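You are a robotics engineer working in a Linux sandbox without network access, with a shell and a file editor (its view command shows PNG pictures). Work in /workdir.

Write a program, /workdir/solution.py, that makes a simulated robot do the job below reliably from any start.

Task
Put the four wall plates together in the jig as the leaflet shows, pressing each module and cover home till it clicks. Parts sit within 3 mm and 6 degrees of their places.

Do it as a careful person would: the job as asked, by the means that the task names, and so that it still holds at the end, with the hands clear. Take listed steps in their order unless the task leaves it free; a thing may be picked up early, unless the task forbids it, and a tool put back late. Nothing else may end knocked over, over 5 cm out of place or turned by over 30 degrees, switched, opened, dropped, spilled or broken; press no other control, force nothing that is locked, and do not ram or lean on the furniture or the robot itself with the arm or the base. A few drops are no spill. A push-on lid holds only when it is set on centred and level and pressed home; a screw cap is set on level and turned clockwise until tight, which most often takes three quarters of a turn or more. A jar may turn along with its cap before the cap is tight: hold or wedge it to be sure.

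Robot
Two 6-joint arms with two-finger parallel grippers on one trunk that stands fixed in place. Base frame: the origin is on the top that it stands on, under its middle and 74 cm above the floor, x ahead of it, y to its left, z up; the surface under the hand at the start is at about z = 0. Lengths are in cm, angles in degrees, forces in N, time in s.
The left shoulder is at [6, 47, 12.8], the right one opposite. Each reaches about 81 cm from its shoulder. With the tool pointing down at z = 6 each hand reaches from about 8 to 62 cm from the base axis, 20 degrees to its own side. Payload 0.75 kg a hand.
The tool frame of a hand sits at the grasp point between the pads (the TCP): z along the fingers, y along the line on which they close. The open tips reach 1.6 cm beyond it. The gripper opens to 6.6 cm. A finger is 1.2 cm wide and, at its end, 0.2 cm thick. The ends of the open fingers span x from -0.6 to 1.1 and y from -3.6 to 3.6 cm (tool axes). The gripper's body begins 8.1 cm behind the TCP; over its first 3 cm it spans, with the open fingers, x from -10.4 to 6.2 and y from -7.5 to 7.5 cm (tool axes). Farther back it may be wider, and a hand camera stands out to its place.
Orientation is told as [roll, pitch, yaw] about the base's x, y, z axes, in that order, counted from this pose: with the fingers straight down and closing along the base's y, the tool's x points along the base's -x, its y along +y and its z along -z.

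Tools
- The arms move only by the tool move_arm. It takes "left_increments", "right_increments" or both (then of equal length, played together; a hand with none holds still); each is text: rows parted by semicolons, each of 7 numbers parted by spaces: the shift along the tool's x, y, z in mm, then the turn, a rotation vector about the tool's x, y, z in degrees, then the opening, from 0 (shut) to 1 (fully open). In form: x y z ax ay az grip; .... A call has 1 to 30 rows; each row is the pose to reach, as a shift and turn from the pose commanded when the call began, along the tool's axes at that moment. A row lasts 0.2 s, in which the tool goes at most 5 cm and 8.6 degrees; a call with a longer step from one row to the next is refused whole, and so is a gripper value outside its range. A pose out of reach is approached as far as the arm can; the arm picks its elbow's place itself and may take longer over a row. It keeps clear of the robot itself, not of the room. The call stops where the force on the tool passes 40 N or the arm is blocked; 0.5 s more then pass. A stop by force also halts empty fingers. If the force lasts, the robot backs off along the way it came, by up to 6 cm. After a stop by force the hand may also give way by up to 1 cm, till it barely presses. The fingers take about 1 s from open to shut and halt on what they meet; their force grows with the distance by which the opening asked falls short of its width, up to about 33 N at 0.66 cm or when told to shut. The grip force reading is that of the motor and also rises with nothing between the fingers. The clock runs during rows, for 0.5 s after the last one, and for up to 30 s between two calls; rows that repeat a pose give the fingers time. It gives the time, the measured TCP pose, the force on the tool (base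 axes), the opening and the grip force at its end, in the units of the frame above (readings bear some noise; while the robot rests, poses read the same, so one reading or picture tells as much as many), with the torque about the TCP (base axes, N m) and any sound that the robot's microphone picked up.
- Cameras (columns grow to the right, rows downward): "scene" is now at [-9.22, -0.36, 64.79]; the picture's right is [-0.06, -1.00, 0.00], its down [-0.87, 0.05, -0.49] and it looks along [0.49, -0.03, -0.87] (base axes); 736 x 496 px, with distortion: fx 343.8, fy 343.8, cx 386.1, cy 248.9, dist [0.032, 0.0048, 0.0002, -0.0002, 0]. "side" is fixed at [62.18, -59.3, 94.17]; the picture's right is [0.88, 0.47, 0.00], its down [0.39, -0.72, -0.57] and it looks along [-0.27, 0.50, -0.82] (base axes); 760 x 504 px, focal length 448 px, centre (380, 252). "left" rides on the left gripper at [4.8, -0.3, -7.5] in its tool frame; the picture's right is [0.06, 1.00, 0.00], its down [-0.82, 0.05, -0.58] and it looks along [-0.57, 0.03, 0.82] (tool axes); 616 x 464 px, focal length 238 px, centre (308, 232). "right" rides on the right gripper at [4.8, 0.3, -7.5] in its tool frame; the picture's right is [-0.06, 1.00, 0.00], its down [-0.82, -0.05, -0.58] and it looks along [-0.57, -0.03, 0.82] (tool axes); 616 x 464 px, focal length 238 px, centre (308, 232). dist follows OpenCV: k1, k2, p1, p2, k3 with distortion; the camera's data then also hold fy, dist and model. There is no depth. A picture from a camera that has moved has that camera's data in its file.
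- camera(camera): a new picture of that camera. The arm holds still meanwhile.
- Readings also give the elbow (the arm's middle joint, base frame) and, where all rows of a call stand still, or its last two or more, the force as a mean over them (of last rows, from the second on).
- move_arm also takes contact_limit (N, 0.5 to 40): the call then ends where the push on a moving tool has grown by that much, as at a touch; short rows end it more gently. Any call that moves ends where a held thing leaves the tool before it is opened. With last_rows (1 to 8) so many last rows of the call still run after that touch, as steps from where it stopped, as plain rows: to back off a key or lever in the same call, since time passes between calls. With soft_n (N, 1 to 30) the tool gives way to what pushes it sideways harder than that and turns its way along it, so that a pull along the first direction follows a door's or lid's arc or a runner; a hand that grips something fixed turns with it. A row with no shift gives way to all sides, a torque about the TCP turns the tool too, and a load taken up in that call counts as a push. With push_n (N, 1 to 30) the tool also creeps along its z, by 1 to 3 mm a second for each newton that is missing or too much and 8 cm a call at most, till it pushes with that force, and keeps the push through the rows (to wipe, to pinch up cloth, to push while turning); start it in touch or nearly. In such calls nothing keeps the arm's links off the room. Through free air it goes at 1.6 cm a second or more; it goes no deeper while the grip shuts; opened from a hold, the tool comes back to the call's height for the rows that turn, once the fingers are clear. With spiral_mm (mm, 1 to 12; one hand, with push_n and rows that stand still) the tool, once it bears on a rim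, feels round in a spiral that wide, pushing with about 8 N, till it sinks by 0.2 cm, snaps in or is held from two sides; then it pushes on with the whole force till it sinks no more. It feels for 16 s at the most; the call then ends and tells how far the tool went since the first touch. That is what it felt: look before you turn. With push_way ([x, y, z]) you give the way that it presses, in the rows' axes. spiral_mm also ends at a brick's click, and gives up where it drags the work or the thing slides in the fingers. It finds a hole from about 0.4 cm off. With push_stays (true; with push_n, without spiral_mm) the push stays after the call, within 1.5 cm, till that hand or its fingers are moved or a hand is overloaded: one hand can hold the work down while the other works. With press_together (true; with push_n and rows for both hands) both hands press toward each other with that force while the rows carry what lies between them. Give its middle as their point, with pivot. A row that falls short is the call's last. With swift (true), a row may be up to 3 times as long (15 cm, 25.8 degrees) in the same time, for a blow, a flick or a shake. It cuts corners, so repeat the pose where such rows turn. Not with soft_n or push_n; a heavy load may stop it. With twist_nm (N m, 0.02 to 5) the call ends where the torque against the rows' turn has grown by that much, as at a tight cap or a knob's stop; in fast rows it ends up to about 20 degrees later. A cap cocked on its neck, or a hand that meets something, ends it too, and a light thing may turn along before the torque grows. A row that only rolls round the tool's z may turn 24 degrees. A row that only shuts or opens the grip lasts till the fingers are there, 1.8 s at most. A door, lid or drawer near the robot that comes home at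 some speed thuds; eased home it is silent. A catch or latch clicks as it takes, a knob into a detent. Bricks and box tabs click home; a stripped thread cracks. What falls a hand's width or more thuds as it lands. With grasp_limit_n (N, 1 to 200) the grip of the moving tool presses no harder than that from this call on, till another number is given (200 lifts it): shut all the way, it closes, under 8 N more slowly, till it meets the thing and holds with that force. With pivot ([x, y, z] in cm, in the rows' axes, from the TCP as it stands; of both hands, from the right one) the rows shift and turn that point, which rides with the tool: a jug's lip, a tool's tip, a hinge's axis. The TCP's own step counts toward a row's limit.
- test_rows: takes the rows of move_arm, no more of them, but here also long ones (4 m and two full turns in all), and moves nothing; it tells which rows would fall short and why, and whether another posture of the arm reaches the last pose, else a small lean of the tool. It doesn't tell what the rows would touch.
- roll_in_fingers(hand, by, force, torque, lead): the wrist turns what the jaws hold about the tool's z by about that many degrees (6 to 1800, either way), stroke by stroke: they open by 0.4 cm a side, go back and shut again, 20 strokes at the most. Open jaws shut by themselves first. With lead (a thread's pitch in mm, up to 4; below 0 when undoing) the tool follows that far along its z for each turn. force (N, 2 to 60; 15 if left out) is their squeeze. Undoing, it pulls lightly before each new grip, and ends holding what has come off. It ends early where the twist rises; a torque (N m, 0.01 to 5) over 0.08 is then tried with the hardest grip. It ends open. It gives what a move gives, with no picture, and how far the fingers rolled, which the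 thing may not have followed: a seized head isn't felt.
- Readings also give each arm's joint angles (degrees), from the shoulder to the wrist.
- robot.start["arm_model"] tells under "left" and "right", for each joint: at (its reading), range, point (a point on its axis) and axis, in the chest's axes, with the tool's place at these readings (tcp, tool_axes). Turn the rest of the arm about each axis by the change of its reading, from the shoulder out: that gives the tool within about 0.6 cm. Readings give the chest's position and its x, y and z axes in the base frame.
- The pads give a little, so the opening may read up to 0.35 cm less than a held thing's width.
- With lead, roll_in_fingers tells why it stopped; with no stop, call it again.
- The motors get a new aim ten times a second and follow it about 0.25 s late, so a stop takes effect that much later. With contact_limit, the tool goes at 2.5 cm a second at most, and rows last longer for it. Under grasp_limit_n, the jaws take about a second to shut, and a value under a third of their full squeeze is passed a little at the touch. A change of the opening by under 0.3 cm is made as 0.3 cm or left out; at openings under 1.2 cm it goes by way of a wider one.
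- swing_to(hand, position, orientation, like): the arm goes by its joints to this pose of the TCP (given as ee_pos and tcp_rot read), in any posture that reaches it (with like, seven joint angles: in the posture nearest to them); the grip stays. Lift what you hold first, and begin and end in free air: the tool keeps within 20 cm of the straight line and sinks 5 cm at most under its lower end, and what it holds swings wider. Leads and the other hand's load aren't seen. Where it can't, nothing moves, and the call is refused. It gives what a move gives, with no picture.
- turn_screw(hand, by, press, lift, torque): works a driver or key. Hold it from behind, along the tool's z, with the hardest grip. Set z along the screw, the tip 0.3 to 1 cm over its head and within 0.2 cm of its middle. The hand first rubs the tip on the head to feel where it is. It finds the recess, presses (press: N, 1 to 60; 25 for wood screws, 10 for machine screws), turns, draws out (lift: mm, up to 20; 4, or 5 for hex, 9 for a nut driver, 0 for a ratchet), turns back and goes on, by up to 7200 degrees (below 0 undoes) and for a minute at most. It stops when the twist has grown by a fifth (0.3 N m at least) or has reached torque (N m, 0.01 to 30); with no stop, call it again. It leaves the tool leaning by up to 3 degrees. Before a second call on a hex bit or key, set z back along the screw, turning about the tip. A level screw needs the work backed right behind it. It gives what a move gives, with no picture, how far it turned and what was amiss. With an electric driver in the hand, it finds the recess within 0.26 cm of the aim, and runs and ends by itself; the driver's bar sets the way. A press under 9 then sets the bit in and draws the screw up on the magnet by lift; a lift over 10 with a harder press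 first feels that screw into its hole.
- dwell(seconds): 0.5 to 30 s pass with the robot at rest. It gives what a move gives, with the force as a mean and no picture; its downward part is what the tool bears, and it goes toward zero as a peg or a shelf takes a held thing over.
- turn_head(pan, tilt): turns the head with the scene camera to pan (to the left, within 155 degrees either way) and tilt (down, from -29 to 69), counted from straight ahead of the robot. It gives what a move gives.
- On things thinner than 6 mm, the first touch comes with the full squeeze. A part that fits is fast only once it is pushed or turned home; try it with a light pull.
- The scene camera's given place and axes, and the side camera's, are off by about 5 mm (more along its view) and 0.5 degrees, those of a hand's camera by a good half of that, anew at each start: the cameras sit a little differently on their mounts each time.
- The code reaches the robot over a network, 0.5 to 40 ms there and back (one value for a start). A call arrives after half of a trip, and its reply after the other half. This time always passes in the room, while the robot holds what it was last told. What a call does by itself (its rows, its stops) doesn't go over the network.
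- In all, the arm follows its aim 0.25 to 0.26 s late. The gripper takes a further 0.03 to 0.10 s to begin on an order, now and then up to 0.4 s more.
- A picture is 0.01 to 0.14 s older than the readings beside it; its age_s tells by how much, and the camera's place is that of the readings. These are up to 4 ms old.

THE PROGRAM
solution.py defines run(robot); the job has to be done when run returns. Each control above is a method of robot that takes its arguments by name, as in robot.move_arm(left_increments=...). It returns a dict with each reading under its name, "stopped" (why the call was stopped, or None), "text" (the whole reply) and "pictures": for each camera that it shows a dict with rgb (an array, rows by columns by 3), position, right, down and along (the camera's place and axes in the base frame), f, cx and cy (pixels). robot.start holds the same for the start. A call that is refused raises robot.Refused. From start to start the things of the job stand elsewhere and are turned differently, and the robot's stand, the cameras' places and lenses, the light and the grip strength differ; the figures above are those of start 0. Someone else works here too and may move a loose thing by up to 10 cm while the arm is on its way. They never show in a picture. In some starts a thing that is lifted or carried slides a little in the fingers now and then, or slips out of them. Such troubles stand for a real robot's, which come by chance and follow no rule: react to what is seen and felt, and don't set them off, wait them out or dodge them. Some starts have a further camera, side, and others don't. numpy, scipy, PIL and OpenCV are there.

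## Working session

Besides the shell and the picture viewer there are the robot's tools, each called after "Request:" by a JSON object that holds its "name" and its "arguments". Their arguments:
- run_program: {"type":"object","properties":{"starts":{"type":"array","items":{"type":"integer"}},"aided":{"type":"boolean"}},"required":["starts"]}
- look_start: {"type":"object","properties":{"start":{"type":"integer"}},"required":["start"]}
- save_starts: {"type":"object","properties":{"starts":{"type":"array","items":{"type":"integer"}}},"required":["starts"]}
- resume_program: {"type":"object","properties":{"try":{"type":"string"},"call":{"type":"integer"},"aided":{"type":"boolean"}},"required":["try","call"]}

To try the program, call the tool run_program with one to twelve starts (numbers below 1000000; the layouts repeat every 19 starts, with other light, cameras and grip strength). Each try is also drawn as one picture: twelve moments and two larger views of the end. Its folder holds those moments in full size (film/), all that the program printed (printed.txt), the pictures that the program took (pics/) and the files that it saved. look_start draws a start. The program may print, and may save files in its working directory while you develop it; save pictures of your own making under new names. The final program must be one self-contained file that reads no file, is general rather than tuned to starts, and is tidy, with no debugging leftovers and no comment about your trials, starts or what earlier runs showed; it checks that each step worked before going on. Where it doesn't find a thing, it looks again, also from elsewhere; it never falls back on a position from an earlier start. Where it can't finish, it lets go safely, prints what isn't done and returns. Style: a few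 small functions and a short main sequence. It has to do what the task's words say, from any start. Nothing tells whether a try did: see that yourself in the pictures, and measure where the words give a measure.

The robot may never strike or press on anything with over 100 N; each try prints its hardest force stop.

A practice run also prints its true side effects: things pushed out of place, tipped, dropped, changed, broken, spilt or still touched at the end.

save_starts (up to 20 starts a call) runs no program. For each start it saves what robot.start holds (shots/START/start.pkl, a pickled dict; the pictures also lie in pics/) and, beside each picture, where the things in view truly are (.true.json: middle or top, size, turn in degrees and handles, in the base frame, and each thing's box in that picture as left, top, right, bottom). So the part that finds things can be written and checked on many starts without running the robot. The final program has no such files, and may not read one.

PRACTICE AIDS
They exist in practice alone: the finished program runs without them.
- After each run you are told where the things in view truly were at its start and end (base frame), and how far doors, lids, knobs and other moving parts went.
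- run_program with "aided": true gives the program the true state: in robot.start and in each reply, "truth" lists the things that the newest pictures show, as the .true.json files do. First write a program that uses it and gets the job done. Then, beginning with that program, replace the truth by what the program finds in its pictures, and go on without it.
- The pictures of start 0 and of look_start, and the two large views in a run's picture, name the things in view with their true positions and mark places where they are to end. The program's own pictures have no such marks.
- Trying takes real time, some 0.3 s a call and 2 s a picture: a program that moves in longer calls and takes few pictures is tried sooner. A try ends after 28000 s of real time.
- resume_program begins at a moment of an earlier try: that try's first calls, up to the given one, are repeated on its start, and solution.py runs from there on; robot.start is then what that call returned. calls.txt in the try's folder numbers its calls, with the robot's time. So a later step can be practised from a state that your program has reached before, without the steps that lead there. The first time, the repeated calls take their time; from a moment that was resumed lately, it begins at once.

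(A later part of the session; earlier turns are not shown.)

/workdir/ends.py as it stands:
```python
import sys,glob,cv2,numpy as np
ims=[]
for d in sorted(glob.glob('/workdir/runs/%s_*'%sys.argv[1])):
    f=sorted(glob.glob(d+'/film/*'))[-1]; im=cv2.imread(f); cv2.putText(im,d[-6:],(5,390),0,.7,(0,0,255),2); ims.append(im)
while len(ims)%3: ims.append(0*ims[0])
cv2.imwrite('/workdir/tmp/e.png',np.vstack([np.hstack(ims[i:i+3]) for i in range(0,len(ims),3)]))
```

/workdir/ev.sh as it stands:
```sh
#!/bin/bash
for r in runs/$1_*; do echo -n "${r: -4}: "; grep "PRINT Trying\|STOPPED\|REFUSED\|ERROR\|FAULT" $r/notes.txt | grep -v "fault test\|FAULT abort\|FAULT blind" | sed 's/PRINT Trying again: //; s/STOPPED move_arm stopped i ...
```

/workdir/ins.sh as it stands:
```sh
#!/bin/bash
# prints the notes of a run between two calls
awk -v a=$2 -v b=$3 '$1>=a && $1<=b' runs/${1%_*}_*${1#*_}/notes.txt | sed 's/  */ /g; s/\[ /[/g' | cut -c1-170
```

Request:
{"name": "run_program", "arguments": {"starts": [5700,5703,5706,5707,5708,5710,5711,5712,5713,5715,5717,5718], "aided": true}}

```text
start 5700: the program ran to its end; ended at 1555 s after 981 calls; force stops 0; side effects: none; picture: runs/018_start5700/film.png
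truly, at the start (base frame, cm): grey module frame middle [27.1, 39.8, 1.0], turned 131.0 degrees; orange module frame middle [39.8, 28.4, 1.0], turned 176.0 degrees; teal module frame middle [28.2, 27.9, 1.0], turned -57.0 degrees; purple module frame middle [46.5, 37.7, 1.0], turned -88.0 degrees; white switch module middle [42.3, -10.0, 1.1], turned 72.0 degrees; red bell module middle [46.4, -20.4, 1.1], turned -168.0 degrees; white switch module middle [47.5, 26.1, 1.1], turned 1.0 degrees; white cover plate middle [46.0, -48.1, 1.3], turned -91.0 degrees; yellow dimmer module middle [14.1, 8.6, 1.1], turned -21.0 degrees; black socket module middle [47.5, 3.1, 1.1], turned -178.0 degrees; yellow dimmer module middle [47.4, -29.5, 1.1], turned -115.0 degrees; green cover plate middle [33.5, -32.9, 1.5], turned 148.0 degrees; black socket module middle [43.5, 48.5, 1.1], turned 34.0 degrees; white switch module middle [46.0, 12.8, 1.1], turned -39.0 degrees; black socket module middle [36.9, 19.6, 1.1], turned -178.0 degrees; blue cover plate middle [46.5, -40.7, 1.8], turned -90.0 degrees
truly, at the end (base frame, cm): grey module frame middle [30.1, 11.2, 2.2], turned -91.0 degrees; orange module frame middle [30.1, 2.8, 2.2], turned -90.0 degrees; teal module frame middle [30.0, -5.7, 2.2], turned -90.0 degrees; purple module frame middle [30.1, -14.2, 2.2], turned 90.0 degrees; white switch module middle [30.0, -5.6, 2.8], turned -90.0 degrees; red bell module middle [30.1, 11.2, 2.9], turned 89.0 degrees; white switch module middle [27.8, 11.3, 2.8], turned 89.0 degrees; white cover plate middle [30.1, 11.2, 3.1], turned -91.0 degrees; yellow dimmer module middle [32.4, 2.8, 3.1], turned -89.0 degrees; black socket module middle [30.1, 2.8, 2.7], turned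 90.0 degrees; yellow dimmer module middle [27.8, 2.8, 3.1], turned -89.0 degrees; green cover plate middle [30.1, 2.8, 3.1], turned -90.0 degrees; black socket module middle [27.7, -5.6, 2.6], turned 90.0 degrees; white switch module middle [32.4, 11.2, 2.8], turned 90.0 degrees; black socket module middle [30.1, -14.2, 2.6], turned 90.0 degrees; blue cover plate middle [30.0, -5.7, 3.1], turned -90.0 degrees
6 prints; Trying again: the switch did not click.; Trying again: fault test: abort.; Trying again: fault test: lost.; Trying again: the white did not click.; Trying again: fault test: lost.; All four wall plates are together. | seated 20 calls 981 sim 1555 real 2510 cpu 219

start 5703: the program ran to its end; ended at 1662 s after 1082 calls; force stops 0; side effects: none; picture: runs/018_start5703/film.png
truly, at the start (base frame, cm): grey module frame middle [23.6, 51.9, 1.0], turned 150.0 degrees; orange module frame middle [41.1, 33.5, 1.0], turned -1.0 degrees; teal module frame middle [14.2, 30.2, 1.0], turned -7.0 degrees; purple module frame middle [47.2, 50.4, 1.0], turned -162.0 degrees; white switch module middle [48.6, 15.2, 1.1], turned -25.0 degrees; red bell module middle [30.4, -31.4, 1.1], turned -128.0 degrees; white switch module middle [47.1, 22.4, 1.1], turned 69.0 degrees; white cover plate middle [46.5, -26.5, 1.8], turned -90.0 degrees; yellow dimmer module middle [43.0, -2.8, 1.1], turned 105.0 degrees; black socket module middle [25.6, 40.0, 1.1], turned 25.0 degrees; yellow dimmer module middle [49.2, 1.9, 1.1], turned 3.0 degrees; green cover plate middle [17.8, -18.2, 0.6], turned 116.0 degrees; black socket module middle [39.1, 51.9, 1.1], turned -118.0 degrees; white switch module middle [32.4, 27.3, 1.1], turned -3.0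 degrees; black socket module middle [25.5, 28.7, 1.1], turned 49.0 degrees; blue cover plate middle [39.1, -44.1, 1.2], turned 157.0 degrees
truly, at the end (base frame, cm): grey module frame middle [30.1, 16.2, 2.2], turned 90.0 degrees; orange module frame middle [30.1, 7.7, 2.2], turned -90.0 degrees; teal module frame middle [30.0, -0.8, 2.2], turned 90.0 degrees; purple module frame middle [30.0, -9.2, 2.2], turned -90.0 degrees; white switch module middle [30.0, -0.8, 2.8], turned -90.0 degrees; red bell module middle [30.1, 16.1, 2.8], turned -91.0 degrees; white switch module middle [27.7, -9.2, 2.8], turned 90.0 degrees; white cover plate middle [30.1, 16.2, 3.1], turned 90.0 degrees; yellow dimmer module middle [32.4, 7.6, 3.1], turned 90.0 degrees; black socket module middle [30.0, -9.2, 2.6], turned 90.0 degrees; yellow dimmer module middle [27.8, 7.7, 3.1], turned 90.0 degrees; green cover plate middle [30.1, 7.7, 3.1], turned -90.0 degrees; black socket module middle [27.7, -0.7, 2.6], turned 90.0 degrees; white switch module middle [27.8, 16.1, 2.8], turned 90.0 degrees; black socket module middle [30.1, 7.7, 2.6], turned -90.0 degrees; blue cover plate middle [30.0, -0.8, 3.1], turned 90.0 degrees
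7 prints; Trying again: fault test: lost.; Trying again: fault test: abort.; Trying again: the switch did not click.; Trying again: the white did not click.; Trying again: the green did not go in.; Trying again: fault test: lost.; All four wall plates are together. | seated 20 calls 1082 sim 1662 real 2682 cpu 180

start 5706: the program ran to its end; ended at 1572 s after 1025 calls; force stops 0; side effects: none; picture: runs/018_start5706/film.png
truly, at the start (base frame, cm): grey module frame middle [14.7, 31.5, 1.0], turned 123.0 degrees; orange module frame middle [42.0, 22.8, 1.0], turned 106.0 degrees; teal module frame middle [30.7, 34.6, 1.0], turned 151.0 degrees; purple module frame middle [46.3, 36.1, 1.0], turned 92.0 degrees; white switch module middle [48.4, -19.4, 1.1], turned -29.0 degrees; red bell module middle [41.9, -20.9, 1.1], turned -112.0 degrees; white switch module middle [23.6, 22.0, 1.1], turned 84.0 degrees; white cover plate middle [43.7, -36.4, 1.6], turned 14.0 degrees; yellow dimmer module middle [32.1, 24.5, 1.1], turned -32.0 degrees; black socket module middle [46.8, -6.5, 1.1], turned 68.0 degrees; yellow dimmer module middle [31.5, -23.7, 1.1], turned 179.0 degrees; green cover plate middle [27.2, -33.3, 1.8], turned -96.0 degrees; black socket module middle [30.5, 48.6, 1.1], turned -33.0 degrees; white switch module middle [42.2, 2.6, 1.1], turned -31.0 degrees; black socket module middle [37.3, 44.0, 1.1], turned -162.0 degrees; blue cover plate middle [45.7, -49.0, 1.2], turned -79.0 degrees
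truly, at the end (base frame, cm): grey module frame middle [30.1, 11.2, 2.2], turned 90.0 degrees; orange module frame middle [29.9, 2.8, 2.2], turned 90.0 degrees; teal module frame middle [30.1, -5.7, 2.2], turned -90.0 degrees; purple module frame middle [30.0, -14.2, 2.2], turned -90.0 degrees; white switch module middle [27.7, -14.2, 2.8], turned 89.0 degrees; red bell module middle [30.1, 11.2, 2.8], turned -90.0 degrees; white switch module middle [27.8, 11.1, 2.8], turned -90.0 degrees; white cover plate middle [30.1, 11.2, 3.1], turned 90.0 degrees; yellow dimmer module middle [32.2, 2.8, 3.1], turned 90.0 degrees; black socket module middle [32.4, -5.7, 2.6], turned 90.0 degrees; yellow dimmer module middle [27.7, 2.9, 3.1], turned -90.0 degrees; green cover plate middle [29.9, 2.8, 3.1], turned 90.0 degrees; black socket module middle [27.8, -5.7, 2.6], turned 90.0 degrees; white switch module middle [30.1, -5.7, 2.8], turned -90.0 degrees; black socket module middle [30.0, -14.2, 2.6], turned 90.0 degrees; blue cover plate middle [30.1, -5.7, 3.1], turned -90.0 degrees
7 prints; ain: the fingers did not get round the grey.; Trying again: fault test: lost.; Trying again: fault test: abort.; Trying again: the socket did not click.; Trying again: fault test: lost.; Trying again: the pink did not click.; All four wall plates are together. | seated 20 calls 1025 sim 1572 real 2431 cpu 164

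start 5707: the program ran to its end; ended at 1499 s after 984 calls; force stops 0; side effects: none; picture: runs/018_start5707/film.png
truly, at the start (base frame, cm): grey module frame middle [12.8, 30.5, 1.0], turned 72.0 degrees; orange module frame middle [38.5, 23.5, 1.0], turned -5.0 degrees; teal module frame middle [24.3, 19.2, 1.0], turned 15.0 degrees; purple module frame middle [37.4, 40.9, 1.0], turned -12.0 degrees; white switch module middle [35.2, -28.5, 1.1], turned -84.0 degrees; red bell module middle [49.4, -23.8, 1.1], turned -92.0 degrees; white switch module middle [42.6, 4.1, 1.1], turned 176.0 degrees; white cover plate middle [46.3, -35.9, 1.8], turned -90.0 degrees; yellow dimmer module middle [41.2, -17.3, 2.0], turned -70.0 degrees; black socket module middle [46.7, -10.7, 1.1], turned 148.0 degrees; yellow dimmer module middle [22.2, -31.0, 1.1], turned 88.0 degrees; green cover plate middle [31.5, -36.5, 1.8], turned -90.0 degrees; black socket module middle [47.2, 21.0, 1.1], turned -87.0 degrees; white switch module middle [49.1, -0.7, 1.1], turned 45.0 degrees; black socket module middle [45.3, 12.1, 1.1], turned -59.0 degrees; blue cover plate middle [46.5, -45.0, 1.8], turned -91.0 degrees
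truly, at the end (base frame, cm): grey module frame middle [30.1, 6.2, 2.2], turned 90.0 degrees; orange module frame middle [29.9, -2.3, 2.2], turned -90.0 degrees; teal module frame middle [30.0, -10.7, 2.2], turned -90.0 degrees; purple module frame middle [30.1, -19.3, 2.2], turned -90.0 degrees; white switch module middle [32.4, -19.2, 2.8], turned -90.0 degrees; red bell module middle [30.1, 6.1, 2.8], turned 90.0 degrees; white switch module middle [32.4, 6.2, 2.8], turned 90.0 degrees; white cover plate middle [30.1, 6.2, 3.1], turned -90.0 degrees; yellow dimmer module middle [32.2, -2.3, 3.1], turned -90.0 degrees; black socket module middle [32.3, -10.6, 2.6], turned 90.0 degrees; yellow dimmer module middle [27.6, -2.3, 3.1], turned 90.0 degrees; green cover plate middle [29.9, -2.3, 3.1], turned 90.0 degrees; black socket module middle [27.7, -10.7, 2.7], turned 90.0 degrees; white switch module middle [27.8, 6.2, 2.8], turned 90.0 degrees; black socket module middle [29.9, -2.4, 2.6], turned 90.0 degrees; blue cover plate middle [30.0, -10.7, 3.1], turned -90.0 degrees
6 prints; Trying again: fault test: lost.; Trying again: the socket did not click.; Trying again: fault test: lost.; Trying again: fault test: abort.; Trying again: the pink did not click.; All four wall plates are together. | seated 20 calls 984 sim 1499 real 2548 cpu 160

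start 5708: the program ran to its end; ended at 1482 s after 962 calls; force stops 0; side effects: none; picture: runs/018_start5708/film.png
truly, at the start (base frame, cm): grey module frame middle [12.9, 28.2, 1.0], turned -90.0 degrees; orange module frame middle [47.1, 22.4, 1.0], turned -90.0 degrees; teal module frame middle [13.2, 11.3, 1.0], turned -145.0 degrees; purple module frame middle [32.9, 38.8, 1.0], turned 31.0 degrees; white switch module middle [48.6, -16.9, 1.1], turned -80.0 degrees; red bell module middle [44.4, -58.0, 1.1], turned -47.0 degrees; white switch module middle [38.7, 14.7, 1.1], turned -60.0 degrees; white cover plate middle [46.3, -28.7, 1.2], turned -170.0 degrees; yellow dimmer module middle [36.7, -27.1, 1.1], turned -177.0 degrees; black socket module middle [38.8, -3.4, 1.1], turned 83.0 degrees; yellow dimmer module middle [40.2, -16.4, 1.1], turned -27.0 degrees; green cover plate middle [14.7, -25.9, 0.6], turned 74.0 degrees; black socket module middle [48.5, 12.4, 1.1], turned -115.0 degrees; white switch module middle [49.6, 4.4, 1.7], turned -86.0 degrees; black socket module middle [31.2, 20.9, 1.1], turned -115.0 degrees; blue cover plate middle [46.5, -45.7, 1.8], turned -90.0 degrees
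truly, at the end (base frame, cm): grey module frame middle [30.1, 6.2, 2.2], turned -90.0 degrees; orange module frame middle [30.1, -2.2, 2.2], turned 90.0 degrees; teal module frame middle [30.0, -10.8, 2.2], turned 90.0 degrees; purple module frame middle [30.0, -19.2, 2.2], turned -90.0 degrees; white switch module middle [32.3, -19.2, 2.9], turned 90.0 degrees; red bell module middle [30.1, 6.2, 2.8], turned -90.0 degrees; white switch module middle [32.4, 6.2, 2.8], turned 90.0 degrees; white cover plate middle [30.1, 6.2, 3.1], turned -90.0 degrees; yellow dimmer module middle [27.8, -2.2, 3.1], turned 90.0 degrees; black socket module middle [30.1, -2.2, 2.6], turned 90.0 degrees; yellow dimmer module middle [32.4, -2.2, 3.1], turned 90.0 degrees; green cover plate middle [30.1, -2.2, 3.1], turned -90.0 degrees; black socket module middle [30.0, -19.1, 2.7], turned 90.0 degrees; white switch module middle [27.7, -19.2, 2.8], turned 90.0 degrees; black socket module middle [27.6, -10.8, 2.6], turned -89.0 degrees; blue cover plate middle [30.0, -10.8, 3.1], turned -89.0 degrees
7 prints; Trying again: no bell is in sight.; Trying again: fault test: abort.; Trying again: fault test: lost.; Trying again: the socket did not click.; Trying again: the white did not click.; Trying again: fault test: lost.; All four wall plates are together. | seated 20 calls 962 sim 1482 real 2493 cpu 162

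start 5710: the program ran to its end; ended at 1708 s after 1031 calls; force stops 0; side effects: none; picture: runs/018_start5710/film.png
truly, at the start (base frame, cm): grey module frame middle [22.9, 37.0, 1.0], turned -62.0 degrees; orange module frame middle [37.8, 43.6, 1.0], turned 107.0 degrees; teal module frame middle [23.4, 24.5, 1.0], turned 139.0 degrees; purple module frame middle [45.4, 27.1, 1.0], turned -122.0 degrees; white switch module middle [39.8, -14.2, 1.1], turned 54.0 degrees; red bell module middle [40.7, -6.0, 1.1], turned 86.0 degrees; white switch module middle [44.0, 9.6, 1.1], turned 109.0 degrees; white cover plate middle [46.4, -30.5, 1.8], turned -92.0 degrees; yellow dimmer module middle [34.3, -22.7, 1.1], turned 7.0 degrees; black socket module middle [18.3, -19.8, 1.1], turned 112.0 degrees; yellow dimmer module middle [18.1, -29.9, 1.1], turned 94.0 degrees; green cover plate middle [21.8, -36.5, 1.3], turned -91.0 degrees; black socket module middle [40.7, 0.4, 1.1], turned 80.0 degrees; white switch module middle [33.5, 26.4, 1.1], turned -177.0 degrees; black socket module middle [49.1, 46.3, 1.1], turned 94.0 degrees; blue cover plate middle [46.5, -41.8, 1.8], turned 84.0 degrees
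truly, at the end (base frame, cm): grey module frame middle [30.0, 11.3, 2.2], turned -90.0 degrees; orange module frame middle [30.1, 2.8, 2.2], turned -90.0 degrees; teal module frame middle [30.1, -5.7, 2.2], turned 90.0 degrees; purple module frame middle [30.1, -14.3, 2.2], turned 90.0 degrees; white switch module middle [32.4, -14.3, 2.8], turned 90.0 degrees; red bell module middle [30.0, 11.2, 2.9], turned 89.0 degrees; white switch module middle [32.3, 11.2, 2.9], turned 90.0 degrees; white cover plate middle [30.0, 11.3, 3.1], turned -90.0 degrees; yellow dimmer module middle [32.4, 2.8, 3.1], turned 90.0 degrees; black socket module middle [30.1, -14.3, 2.7], turned 91.0 degrees; yellow dimmer module middle [27.8, 2.8, 3.1], turned 90.0 degrees; green cover plate middle [30.1, 2.8, 3.1], turned 91.0 degrees; black socket module middle [32.4, -5.7, 2.6], turned -90.0 degrees; white switch module middle [27.7, 11.3, 2.8], turned 90.0 degrees; black socket module middle [27.8, -5.6, 2.6], turned 90.0 degrees; blue cover plate middle [30.1, -5.7, 3.1], turned 90.0 degrees
8 prints; : the socket did not click.; Trying again: fault test: abort.; Trying again: fault test: lost.; Trying again: the green did not click.; Trying again: the pink is not where it was.; Trying again: the pink is not where it was.; All four wall plates are together. | seated 20 calls 1031 sim 1708 real 2772 cpu 279

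start 5711: the program ran to its end; ended at 1661 s after 1052 calls; force stops 0; side effects: none; picture: runs/018_start5711/film.png
truly, at the start (base frame, cm): grey module frame middle [37.2, 45.1, 1.0], turned 139.0 degrees; orange module frame middle [46.3, 23.1, 1.0], turned -97.0 degrees; teal module frame middle [24.4, 24.5, 1.0], turned -16.0 degrees; purple module frame middle [44.7, 32.7, 1.0], turned -84.0 degrees; white switch module middle [24.1, -27.9, 1.1], turned 59.0 degrees; red bell module middle [32.3, -27.8, 1.1], turned 28.0 degrees; white switch module middle [49.9, -20.6, 1.1], turned -92.0 degrees; white cover plate middle [46.6, -35.3, 1.8], turned -94.0 degrees; yellow dimmer module middle [46.7, -10.8, 1.1], turned -131.0 degrees; black socket module middle [35.3, 16.1, 1.1], turned -64.0 degrees; yellow dimmer module middle [43.1, -27.1, 1.1], turned -122.0 degrees; green cover plate middle [31.5, -36.5, 1.8], turned -90.0 degrees; black socket module middle [45.7, 13.8, 1.1], turned 105.0 degrees; white switch module middle [37.2, 23.7, 1.1], turned 82.0 degrees; black socket module middle [50.8, 44.5, 1.1], turned 18.0 degrees; blue cover plate middle [39.4, -50.3, 1.8], turned -138.0 degrees
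truly, at the end (base frame, cm): grey module frame middle [30.0, 6.2, 2.2], turned -90.0 degrees; orange module frame middle [30.1, -2.2, 2.2], turned -90.0 degrees; teal module frame middle [30.0, -10.7, 2.2], turned 90.0 degrees; purple module frame middle [30.0, -19.2, 2.2], turned -90.0 degrees; white switch module middle [32.3, -19.1, 2.9], turned 90.0 degrees; red bell module middle [30.0, 6.1, 2.8], turned 90.0 degrees; white switch module middle [30.0, -10.7, 2.8], turned -89.0 degrees; white cover plate middle [30.0, 6.2, 3.1], turned 90.0 degrees; yellow dimmer module middle [32.4, -2.2, 3.1], turned 89.0 degrees; black socket module middle [30.1, -2.2, 2.6], turned -90.0 degrees; yellow dimmer module middle [27.8, -2.1, 3.1], turned 90.0 degrees; green cover plate middle [30.1, -2.2, 3.1], turned -90.0 degrees; black socket module middle [30.0, -19.2, 2.7], turned 90.0 degrees; white switch module middle [27.7, 6.2, 2.8], turned -90.0 degrees; black socket module middle [27.7, -10.7, 2.7], turned -90.0 degrees; blue cover plate middle [30.0, -10.7, 3.1], turned -89.0 degrees
7 prints; Trying again: fault test: abort.; Trying again: fault test: lost.; Trying again: the dimmer did not click.; Trying again: the fingers missed the white.; Trying again: fault test: lost.; Trying again: the pink did not click.; All four wall plates are together. | seated 20 calls 1052 sim 1661 real 2630 cpu 190

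start 5712: the program ran to its end; ended at 1525 s after 1009 calls; force stops 0; side effects: none; picture: runs/018_start5712/film.png
truly, at the start (base frame, cm): grey module frame middle [30.0, 34.7, 1.0], turned 108.0 degrees; orange module frame middle [43.1, 30.8, 1.0], turned -89.0 degrees; teal module frame middle [10.0, 13.4, 1.0], turned -125.0 degrees; purple module frame middle [37.9, 49.8, 1.0], turned 79.0 degrees; white switch module middle [45.6, 23.4, 1.1], turned -153.0 degrees; red bell module middle [21.7, -17.1, 1.1], turned 68.0 degrees; white switch module middle [49.8, -5.0, 1.1], turned 77.0 degrees; white cover plate middle [46.8, -28.3, 1.8], turned -90.0 degrees; yellow dimmer module middle [39.8, 5.9, 1.1], turned 5.0 degrees; black socket module middle [48.6, 17.0, 1.1], turned 16.0 degrees; yellow dimmer module middle [42.4, -6.0, 1.1], turned -171.0 degrees; green cover plate middle [23.8, -26.1, 1.4], turned -93.0 degrees; black socket module middle [29.7, 25.8, 1.1], turned -66.0 degrees; white switch module middle [42.0, 39.1, 1.1], turned -55.0 degrees; black socket module middle [41.2, 15.8, 1.1], turned -33.0 degrees; blue cover plate middle [40.4, -45.1, 1.2], turned -9.0 degrees
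truly, at the end (base frame, cm): grey module frame middle [30.0, 16.2, 2.2], turned 90.0 degrees; orange module frame middle [30.1, 7.8, 2.2], turned -90.0 degrees; teal module frame middle [30.1, -0.7, 2.2], turned -90.0 degrees; purple module frame middle [30.0, -9.2, 2.2], turned -90.0 degrees; white switch module middle [32.3, 16.3, 2.8], turned 90.0 degrees; red bell module middle [30.0, 16.2, 2.8], turned -90.0 degrees; white switch module middle [27.7, -9.3, 2.8], turned -89.0 degrees; white cover plate middle [30.0, 16.2, 3.1], turned 90.0 degrees; yellow dimmer module middle [32.4, 7.8, 3.1], turned 90.0 degrees; black socket module middle [27.8, -0.7, 2.6], turned -91.0 degrees; yellow dimmer module middle [27.8, 7.7, 3.1], turned 90.0 degrees; green cover plate middle [30.1, 7.8, 3.1], turned 90.0 degrees; black socket module middle [30.1, 7.8, 2.6], turned 90.0 degrees; white switch module middle [27.7, 16.2, 2.8], turned -90.0 degrees; black socket module middle [32.4, -0.7, 2.6], turned 90.0 degrees; blue cover plate middle [30.1, -0.7, 3.1], turned -90.0 degrees
7 prints; Trying again: no purple is in sight.; Trying again: fault test: lost.; Trying again: the socket did not click.; Trying again: fault test: abort.; Trying again: fault test: lost.; Trying again: the green did not click.; All four wall plates are together. | seated 20 calls 1009 sim 1525 real 2439 cpu 173

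start 5713: the program ran to its end; ended at 1569 s after 978 calls; force stops 0; side effects: none; picture: runs/018_start5713/film.png
truly, at the start (base frame, cm): grey module frame middle [20.5, 40.0, 1.0], turned 142.0 degrees; orange module frame middle [46.8, 33.4, 1.0], turned -9.0 degrees; teal module frame middle [26.9, 25.7, 1.0], turned -92.0 degrees; purple module frame middle [32.5, 48.0, 1.0], turned 82.0 degrees; white switch module middle [24.5, -17.7, 1.1], turned 100.0 degrees; red bell module middle [40.4, -9.1, 1.1], turned 83.0 degrees; white switch module middle [49.1, 22.6, 1.1], turned -100.0 degrees; white cover plate middle [34.5, -47.1, 0.6], turned 55.0 degrees; yellow dimmer module middle [47.6, -12.5, 1.1], turned -178.0 degrees; black socket module middle [40.3, 6.9, 1.6], turned -99.0 degrees; yellow dimmer module middle [41.3, 18.5, 1.1], turned 100.0 degrees; green cover plate middle [15.0, -21.4, 0.6], turned -78.0 degrees; black socket module middle [48.8, 15.8, 1.1], turned 141.0 degrees; white switch module middle [46.8, 6.7, 1.1], turned -88.0 degrees; black socket module middle [35.6, 27.4, 1.1], turned -85.0 degrees; blue cover plate middle [46.5, -35.7, 1.8], turned -90.0 degrees
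truly, at the end (base frame, cm): grey module frame middle [30.1, 16.3, 2.2], turned 90.0 degrees; orange module frame middle [30.0, 7.7, 2.2], turned -90.0 degrees; teal module frame middle [30.1, -0.7, 2.2], turned -90.0 degrees; purple module frame middle [30.1, -9.2, 2.2], turned -90.0 degrees; white switch module middle [27.8, -9.1, 2.9], turned 90.0 degrees; red bell module middle [30.1, 16.3, 2.8], turned -90.0 degrees; white switch module middle [27.8, 16.3, 2.8], turned 90.0 degrees; white cover plate middle [30.1, 16.3, 3.1], turned -90.0 degrees; yellow dimmer module middle [27.7, 7.7, 3.1], turned -90.0 degrees; black socket module middle [32.4, -0.8, 2.6], turned -90.0 degrees; yellow dimmer module middle [32.3, 7.7, 3.1], turned -90.0 degrees; green cover plate middle [30.0, 7.7, 3.1], turned 90.0 degrees; black socket module middle [30.0, 7.7, 2.6], turned 90.0 degrees; white switch module middle [32.4, 16.3, 2.8], turned 90.0 degrees; black socket module middle [27.8, -0.7, 2.6], turned -90.0 degrees; blue cover plate middle [30.1, -0.7, 3.1], turned 90.0 degrees
6 prints; Trying again: fault test: abort.; Trying again: fault test: lost.; Trying again: the bell did not click.; Trying again: fault test: lost.; Trying again: the pink did not click.; All four wall plates are together. | seated 20 calls 978 sim 1569 real 2643 cpu 177

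start 5715: the program ran to its end; ended at 1628 s after 1011 calls; force stops 0; side effects: none; picture: runs/018_start5715/film.png
truly, at the start (base frame, cm): grey module frame middle [27.6, 46.5, 1.0], turned 29.0 degrees; orange module frame middle [42.3, 16.1, 1.0], turned 4.0 degrees; teal module frame middle [15.6, 27.3, 1.0], turned 99.0 degrees; purple module frame middle [39.9, 46.7, 1.0], turned 36.0 degrees; white switch module middle [32.5, -26.8, 1.1], turned -55.0 degrees; red bell module middle [50.1, -20.4, 1.1], turned 84.0 degrees; white switch module middle [48.2, 28.4, 1.1], turned 67.0 degrees; white cover plate middle [46.7, -28.2, 1.8], turned -92.0 degrees; yellow dimmer module middle [45.2, -6.3, 1.1], turned -154.0 degrees; black socket module middle [40.2, 29.6, 1.1], turned 76.0 degrees; yellow dimmer module middle [40.9, 3.6, 1.1], turned -20.0 degrees; green cover plate middle [16.0, -22.4, 0.6], turned -2.0 degrees; black socket module middle [12.4, 5.7, 1.1], turned 142.0 degrees; white switch module middle [21.6, 35.8, 1.1], turned -51.0 degrees; black socket module middle [50.0, 8.8, 1.1], turned 5.0 degrees; blue cover plate middle [45.2, -40.7, 1.8], turned -99.0 degrees
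truly, at the end (base frame, cm): grey module frame middle [30.0, 11.2, 2.2], turned -90.0 degrees; orange module frame middle [30.1, 2.8, 2.2], turned 90.0 degrees; teal module frame middle [30.1, -5.7, 2.2], turned 90.0 degrees; purple module frame middle [30.0, -14.2, 2.2], turned -90.0 degrees; white switch module middle [32.3, -14.1, 2.9], turned -90.0 degrees; red bell module middle [30.0, 11.2, 2.8], turned -90.0 degrees; white switch module middle [27.7, -14.1, 2.8], turned -90.0 degrees; white cover plate middle [30.0, 11.2, 3.1], turned -90.0 degrees; yellow dimmer module middle [27.8, 2.7, 3.1], turned -90.0 degrees; black socket module middle [27.8, -5.7, 2.7], turned 90.0 degrees; yellow dimmer module middle [32.4, 2.8, 3.1], turned 90.0 degrees; green cover plate middle [30.1, 2.8, 3.1], turned -90.0 degrees; black socket module middle [30.1, 2.8, 2.6], turned 90.0 degrees; white switch module middle [27.7, 11.2, 2.9], turned 90.0 degrees; black socket module middle [32.4, -5.7, 2.6], turned 90.0 degrees; blue cover plate middle [30.1, -5.7, 3.1], turned 90.0 degrees
7 prints; rying again: the dimmer is not where it was.; Trying again: the socket did not click.; Trying again: fault test: abort.; Trying again: fault test: lost.; Trying again: fault test: lost.; Trying again: the pink did not click.; All four wall plates are together. | seated 20 calls 1011 sim 1628 real 2612 cpu 225

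start 5717: the program ran to its end; ended at 1553 s after 994 calls; force stops 0; side effects: none; picture: runs/018_start5717/film.png
truly, at the start (base frame, cm): grey module frame middle [33.1, 40.7, 1.0], turned -70.0 degrees; orange module frame middle [49.9, 45.7, 1.0], turned 87.0 degrees; teal module frame middle [23.1, 25.1, 1.0], turned -120.0 degrees; purple module frame middle [38.4, 28.2, 1.0], turned -23.0 degrees; white switch module middle [41.9, -6.5, 1.1], turned -85.0 degrees; red bell module middle [46.9, -15.3, 1.1], turned -112.0 degrees; white switch module middle [41.0, 0.1, 1.1], turned -155.0 degrees; white cover plate middle [46.9, -34.9, 1.8], turned -90.0 degrees; yellow dimmer module middle [21.4, -26.6, 1.1], turned 103.0 degrees; black socket module middle [49.0, -1.2, 1.1], turned -6.0 degrees; yellow dimmer module middle [14.8, -32.3, 1.1], turned 178.0 degrees; green cover plate middle [35.6, -32.7, 1.2], turned -14.0 degrees; black socket module middle [49.7, 20.4, 1.1], turned 62.0 degrees; white switch module middle [14.7, 3.8, 1.1], turned -141.0 degrees; black socket module middle [35.2, 16.4, 1.1], turned -90.0 degrees; blue cover plate middle [43.2, -59.9, 0.6], turned 155.0 degrees
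truly, at the end (base frame, cm): grey module frame middle [30.0, 6.3, 2.2], turned -90.0 degrees; orange module frame middle [30.0, -2.3, 2.2], turned 90.0 degrees; teal module frame middle [29.9, -10.8, 2.2], turned -90.0 degrees; purple module frame middle [29.9, -19.3, 2.2], turned 90.0 degrees; white switch module middle [32.2, -19.3, 2.8], turned 91.0 degrees; red bell module middle [30.0, 6.2, 2.8], turned -90.0 degrees; white switch module middle [32.3, 6.3, 2.8], turned 90.0 degrees; white cover plate middle [30.0, 6.3, 3.1], turned 90.0 degrees; yellow dimmer module middle [32.3, -2.3, 3.1], turned -90.0 degrees; black socket module middle [30.0, -2.3, 2.6], turned -90.0 degrees; yellow dimmer module middle [27.7, -2.3, 3.1], turned -90.0 degrees; green cover plate middle [30.0, -2.3, 3.1], turned -90.0 degrees; black socket module middle [27.6, -10.8, 2.6], turned 90.0 degrees; white switch module middle [29.9, -10.8, 2.8], turned 90.0 degrees; black socket module middle [29.9, -19.3, 2.6], turned -90.0 degrees; blue cover plate middle [29.9, -10.8, 3.1], turned -90.0 degrees
6 prints; Trying again: fault test: abort.; Trying again: fault test: lost.; Trying again: the socket did not click.; Trying again: the green did not click.; Trying again: fault test: lost.; All four wall plates are together. | seated 20 calls 994 sim 1553 real 2511 cpu 180

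start 5718: the program ran to its end; ended at 1594 s after 976 calls; force stops 0; side effects: none; picture: runs/018_start5718/film.png
truly, at the start (base frame, cm): grey module frame middle [28.6, 36.7, 1.0], turned -125.0 degrees; orange module frame middle [42.1, 16.4, 1.0], turned -26.0 degrees; teal module frame middle [12.1, 15.8, 1.0], turned 146.0 degrees; purple module frame middle [43.0, 42.3, 1.0], turned 46.0 degrees; white switch module middle [47.0, -10.4, 1.7], turned -90.0 degrees; red bell module middle [49.3, -24.4, 1.1], turned 91.0 degrees; white switch module middle [39.8, 5.5, 1.7], turned -91.0 degrees; white cover plate middle [46.0, -33.2, 1.8], turned 109.0 degrees; yellow dimmer module middle [40.8, -5.8, 1.1], turned -40.0 degrees; black socket module middle [12.2, -14.3, 1.1], turned 165.0 degrees; yellow dimmer module middle [41.5, -13.2, 1.1], turned 150.0 degrees; green cover plate middle [27.1, -35.7, 1.8], turned 62.0 degrees; black socket module middle [33.0, 26.5, 1.1], turned 4.0 degrees; white switch module middle [48.1, 5.4, 1.7], turned -88.0 degrees; black socket module middle [41.9, 32.5, 1.1], turned 173.0 degrees; blue cover plate middle [40.6, -57.9, 0.6], turned -27.0 degrees
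truly, at the end (base frame, cm): grey module frame middle [30.1, 6.2, 2.2], turned -90.0 degrees; orange module frame middle [30.1, -2.2, 2.2], turned 90.0 degrees; teal module frame middle [29.9, -10.8, 2.2], turned 90.0 degrees; purple module frame middle [30.1, -19.2, 2.2], turned 90.0 degrees; white switch module middle [32.4, -19.2, 2.8], turned 90.0 degrees; red bell module middle [30.1, 6.2, 2.8], turned -90.0 degrees; white switch module middle [32.4, 6.1, 2.8], turned -90.0 degrees; white cover plate middle [30.1, 6.2, 3.1], turned -90.0 degrees; yellow dimmer module middle [32.4, -2.3, 3.1], turned -90.0 degrees; black socket module middle [30.1, -2.2, 2.6], turned 90.0 degrees; yellow dimmer module middle [27.8, -2.2, 3.1], turned -90.0 degrees; green cover plate middle [30.1, -2.2, 3.1], turned 90.0 degrees; black socket module middle [30.1, -19.2, 2.7], turned 90.0 degrees; white switch module middle [27.8, 6.1, 2.8], turned -90.0 degrees; black socket module middle [27.6, -10.8, 2.6], turned 90.0 degrees; blue cover plate middle [29.9, -10.8, 3.1], turned -90.0 degrees
8 prints; n: the arm was stopped on its way.; Trying again: no hand can take the socket.; Trying again: the switch did not click.; Trying again: fault test: lost.; Trying again: fault test: lost.; Trying again: the blue did not click.; All four wall plates are together. | seated 20 calls 976 sim 1594 real 2734 cpu 248
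```

```bash
cd /workdir; ./ev.sh 018 | sed 's/[0-9]* F:nopress|[0-9]* [a-z]* did not click.|//g; s/[0-9]* F:lost|//g' | grep -v '^$'; python3 ends.py 018
```

```text
5700: 716 F:phantom|905 F:phantom|
5703: 440 F:phantom|892 F:phantom|974 green did not go in.|
5706: 49 fingers did not get round grey.|411 F:phantom|932 F:phantom|
5707: 146 F:phantom|749 F:phantom|
5708: 61 F:phantom|377 F:phantom|393 no bell is in sight.|
5710: 522 F:phantom|925 F:phantom|958 pink gone.|993 pink gone.|
5711: 401 F:phantom|864 fingers missed white.|910 F:phantom|
5712: 120 F:phantom|136 no purple is in sight.|565 F:phantom|
5713: 133 F:phantom|657 F:phantom|
5715: 255 dimmer gone.|582 F:phantom|898 F:phantom|
5717: 441 F:phantom|943 F:phantom|
5718: 160 F:phantom|175 STOP|175 arm was stopped on its way.|302 nohand socket.|751 F:phantom|
```

View /workdir/tmp/e.png

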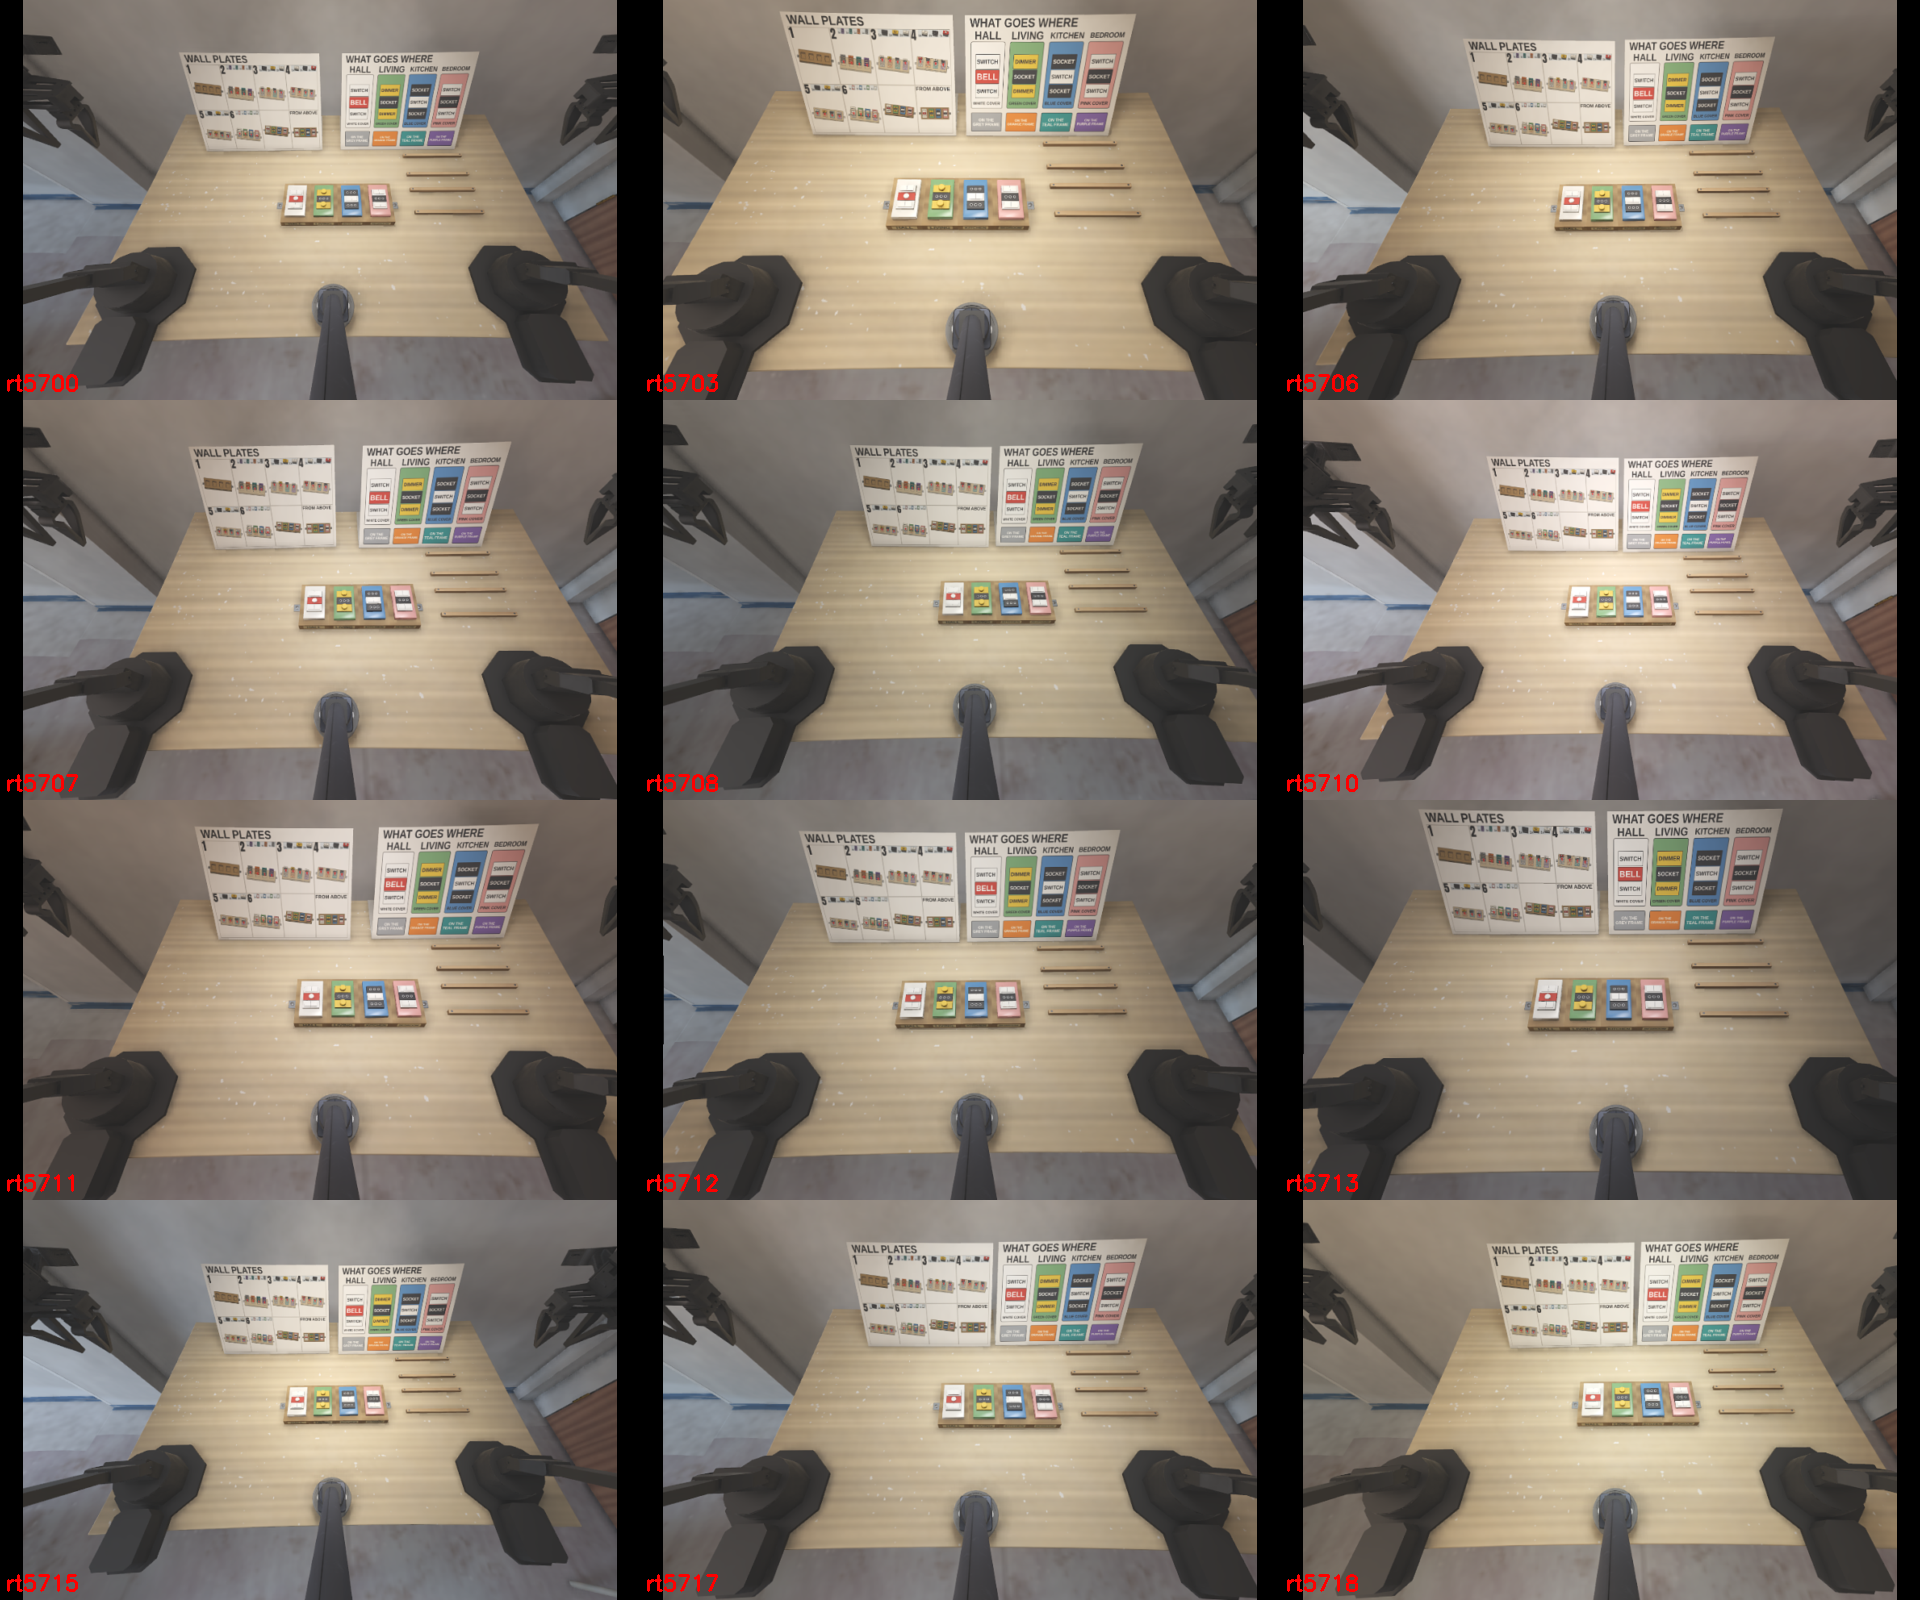

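```bash
cd /workdir && ./ins.sh 018_5703 925 985 | grep -v "done" | cut -c1-130 | head -70
```

```text
925 slide left to [42.92 3.84 1.99] miss [-0.09 -0.09 -0.08] F [0.6, -0.2, -2.7]
926 slide left to [42.93 3.84 0.2 ] miss [-0.17 0.06 0.04] F [2.6, -1.6, 2.4]
927 width 0.0 -> 5.91
928 slide left to [43.09 3.8 3.61] miss [-0.16 0.09 0.09] F [-0.3, 1.2, -5.0]
929 held green top 4.54 grade 1.75 w 5.91 grasp [0.05 -0. 0.06 0.05 -0.05 0.01]
930 travel left to [30.03 8.07 5.79] miss [-0.27 -0.09 0.14]
931 held green top 6.66 grade 1.80 w 5.91 grasp [0.06 -0. 0.06 -0.03 0.03 -0.05]
931 seat ('green', 1, 0) [0.08 0.03 -0.03 0.02 0.14 -0.38]
932 slide left to [30.09 8.09 4.12] miss [-0.17 0.06 0.12] F [1.1, -0.4, 2.4]
933 held green top 5.02 grade 1.72 w 5.91 grasp [0.04 -0. 0.05 0. 0.14 -0.02]
933 seat ('green', 1, 0) [0.1 0.04 -0.13 0.01 0.03 -0.29]
934 slide left to [30.13 8.11 4.02] miss [-0.21 0.11 0.08] F [6.8, -10.3, -1.5]
935 slide left to [30.13 8.11 4.02] miss [-0.18 0.01 0.08] F [5.3, -8.0, -2.8]
936 slide left to [30.13 8.11 4.02] miss [-0.17 0.01 0.07] F [4.5, -6.9, -2.8]
937 slide left to [30.13 8.11 2.62] miss [-0.13 0.18 -0.53] F [0.7, -0.1, 13.0]
938 held green top 4.80 grade 1.74 w 5.91 grasp [0.14 0. 0.05 0.11 -6.33 -0.04]
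939 slide left to [30.13 8.11 4.67] miss [-0.25 0.18 0.19] F [0.4, 0.3, -5.3]
940 held green top 6.14 grade 1.71 w 5.91 grasp [0.14 -0. 0.06 0.12 -6.4 0.02]
940 seat ('green', 1, 0) [0.13 -0.05 -0.12 -0.02 0.08 -0.54]
941 slide left to [30.24 8.01 4. ] miss [-0.56 0.09 -0.51] F [6.2, -8.0, 3.5]
942 slide left to [30.24 8.01 4. ] miss [-0.53 0.1 -0.4 ] F [1.5, 1.1, 7.7]
943 slide left to [30.24 8.01 4. ] miss [-0.43 0.08 -0.22] F [-0.2, 4.3, 5.6]
944 slide left to [30.24 8.01 2.6 ] miss [-0.45 0.21 -1.33] F [-2.5, 6.5, 18.6]
945 held green top 5.82 grade 1.63 w 5.91 grasp [0.31 -0. 0.09 0.16 -14.9 -0.12]
946 slide left to [30.24 8.01 4.65] miss [-0.21 0.02 0.14] F [-0.3, 0.2, -5.1]
947 held green top 6.44 grade 1.64 w 5.91 grasp [0.31 -0. 0.09 0.19 -15. -0.08]
947 seat ('green', 1, 0) [-0.01 -0.09 -0.02 -0.01 0.14 -0.17]
948 slide left to [30.18 7.97 4.05] miss [-0.51 0.01 -0.45] F [5.1, -8.0, 2.3]
949 slide left to [30.18 7.97 4.05] miss [-0.48 0.04 -0.32] F [0.9, 2.8, 7.1]
950 slide left to [30.18 7.97 4.05] miss [-0.42 -0.03 -0.21] F [-1.4, 4.7, 5.0]
951 slide left to [30.18 7.97 2.65] miss [-0.61 0.14 -1.15] F [-0.5, 2.6, 19.2]
952 held green top 5.86 grade 1.63 w 5.91 grasp [0.5 -0. 0.17 0.19 -25.1 -0.07]
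953 slide left to [30.18 7.97 4.7 ] miss [-0.38 0.02 0.07] F [0.6, 0.2, -5.3]
954 held green top 7.05 grade 1.59 w 5.91 grasp [0.55 -0. 0.2 0.29 -28.27 0.05]
954 seat ('green', 1, 0) [-0. -0.1 -0.02 -0. 0.11 -0.16]
955 slide left to [30.32 7.96 4. ] miss [-0.42 0.12 -0.45] F [3.5, -8.2, 2.0]
956 slide left to [30.32 7.96 4. ] miss [-0.43 0.11 -0.41] F [1.2, 0.9, 7.5]
957 slide left to [30.32 7.96 4. ] miss [-0.39 0.11 -0.38] F [0.2, 0.5, 6.2]
958 slide left to [30.32 7.96 2.6 ] miss [-0.62 0.45 -1.25] F [-1.3, 1.7, 17.7]
959 held green top 5.92 grade 1.62 w 5.91 grasp [0.67 0. 0.34 0.26 -37.92 -0.17]
960 slide left to [30.32 7.96 4.65] miss [-0.24 0.03 -0. ] F [0.6, 1.0, -5.4]
961 held green top 6.82 grade 1.64 w 5.91 grasp [0.67 0. 0.35 0.27 -38.03 -0.17]
961 seat ('green', 1, 0) [0.02 -0.13 -0. -0.01 0.07 -0.15]
962 slide left to [30.48 7.93 3.97] miss [-0.42 0.14 -0.4 ] F [0.2, -0.7, 9.3]
963 slide left to [30.48 7.93 3.97] miss [-0.34 0.03 -0.33] F [1.5, 2.0, 6.6]
964 slide left to [30.48 7.93 3.97] miss [-0.36 0.04 -0.26] F [1.8, -2.3, 7.3]
965 slide left to [30.48 7.93 2.57] miss [-0.59 0.19 -1.23] F [-2.9, 4.0, 18.4]
966 held green top 5.82 grade 1.47 w 5.91 grasp [0.86 -0. 0.48 0.48 -47.61 -0.08]
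967 slide left to [30.48 7.93 4.62] miss [-0.11 0.08 0.01] F [0.1, -0.8, -6.3]
968 held green top 6.78 grade 1.47 w 5.91 grasp [0.88 0.01 0.48 0.4 -47.74 -0.05]
968 seat ('green', 1, 0) [0.03 -0.11 -0.01 -0.02 -0.01 -0.21]
969 slide left to [30.52 7.95 3.98] miss [-0.25 -0.04 0.06] F [0.8, -0.2, 2.9]
970 slide left to [30.52 7.95 3.98] miss [-0.28 -0.08 0.16] F [2.4, -8.1, -4.4]
971 slide left to [30.52 7.95 3.98] miss [-0.27 -0.11 -0.03] F [1.8, -9.6, -2.4]
972 slide left to [30.52 7.95 2.58] miss [-0.33 0.08 -0.41] F [-1.9, 2.3, 9.3]
973 held green top 4.75 grade 1.54 w 5.91 grasp [1.14 0.01 0.46 0.3 -55.08 -0.03]
974 slide left to [30.52 7.95 4.63] miss [-0.29 0.15 0.08] F [0.3, -0.1, -6.1]
974 SETBACK in insert the green did not go in
974 PRINT Trying again: the green did not go in.
975 slide left to [30.81 7.81 7.55] miss [-0.05 0.34 0.22] F [-1.3, 1.3, -7.1]
978 swing left to [45.55 11.27 5.24] miss [-0.17 -0.04 0.06]
978 travel left to [45.55 11.27 5.24] miss [-0.17 -0.04 0.06]
979 held green top 9.22 grade 1.52 w 5.91 grasp [0.84 0.01 0.62 0.41 -54.71 -0.05]
980 travel left to [45.67 11.15 4.94] miss [0.02 0.07 0.03]
981 slide left to [45.67 11.15 2.44] miss [-0.06 0. 0.04] F [-0.9, 0.6, 3.8]
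982 width 7.2 -> 6.59
983 slide left to [45.73 11.18 5.81] miss [-0.09 -0.02 0.01] F [0.3, 0.7, -5.6]
984 travel left to [30.07 8.07 7.25] miss [-0. -0.01 0.06]
985 look_into False
```

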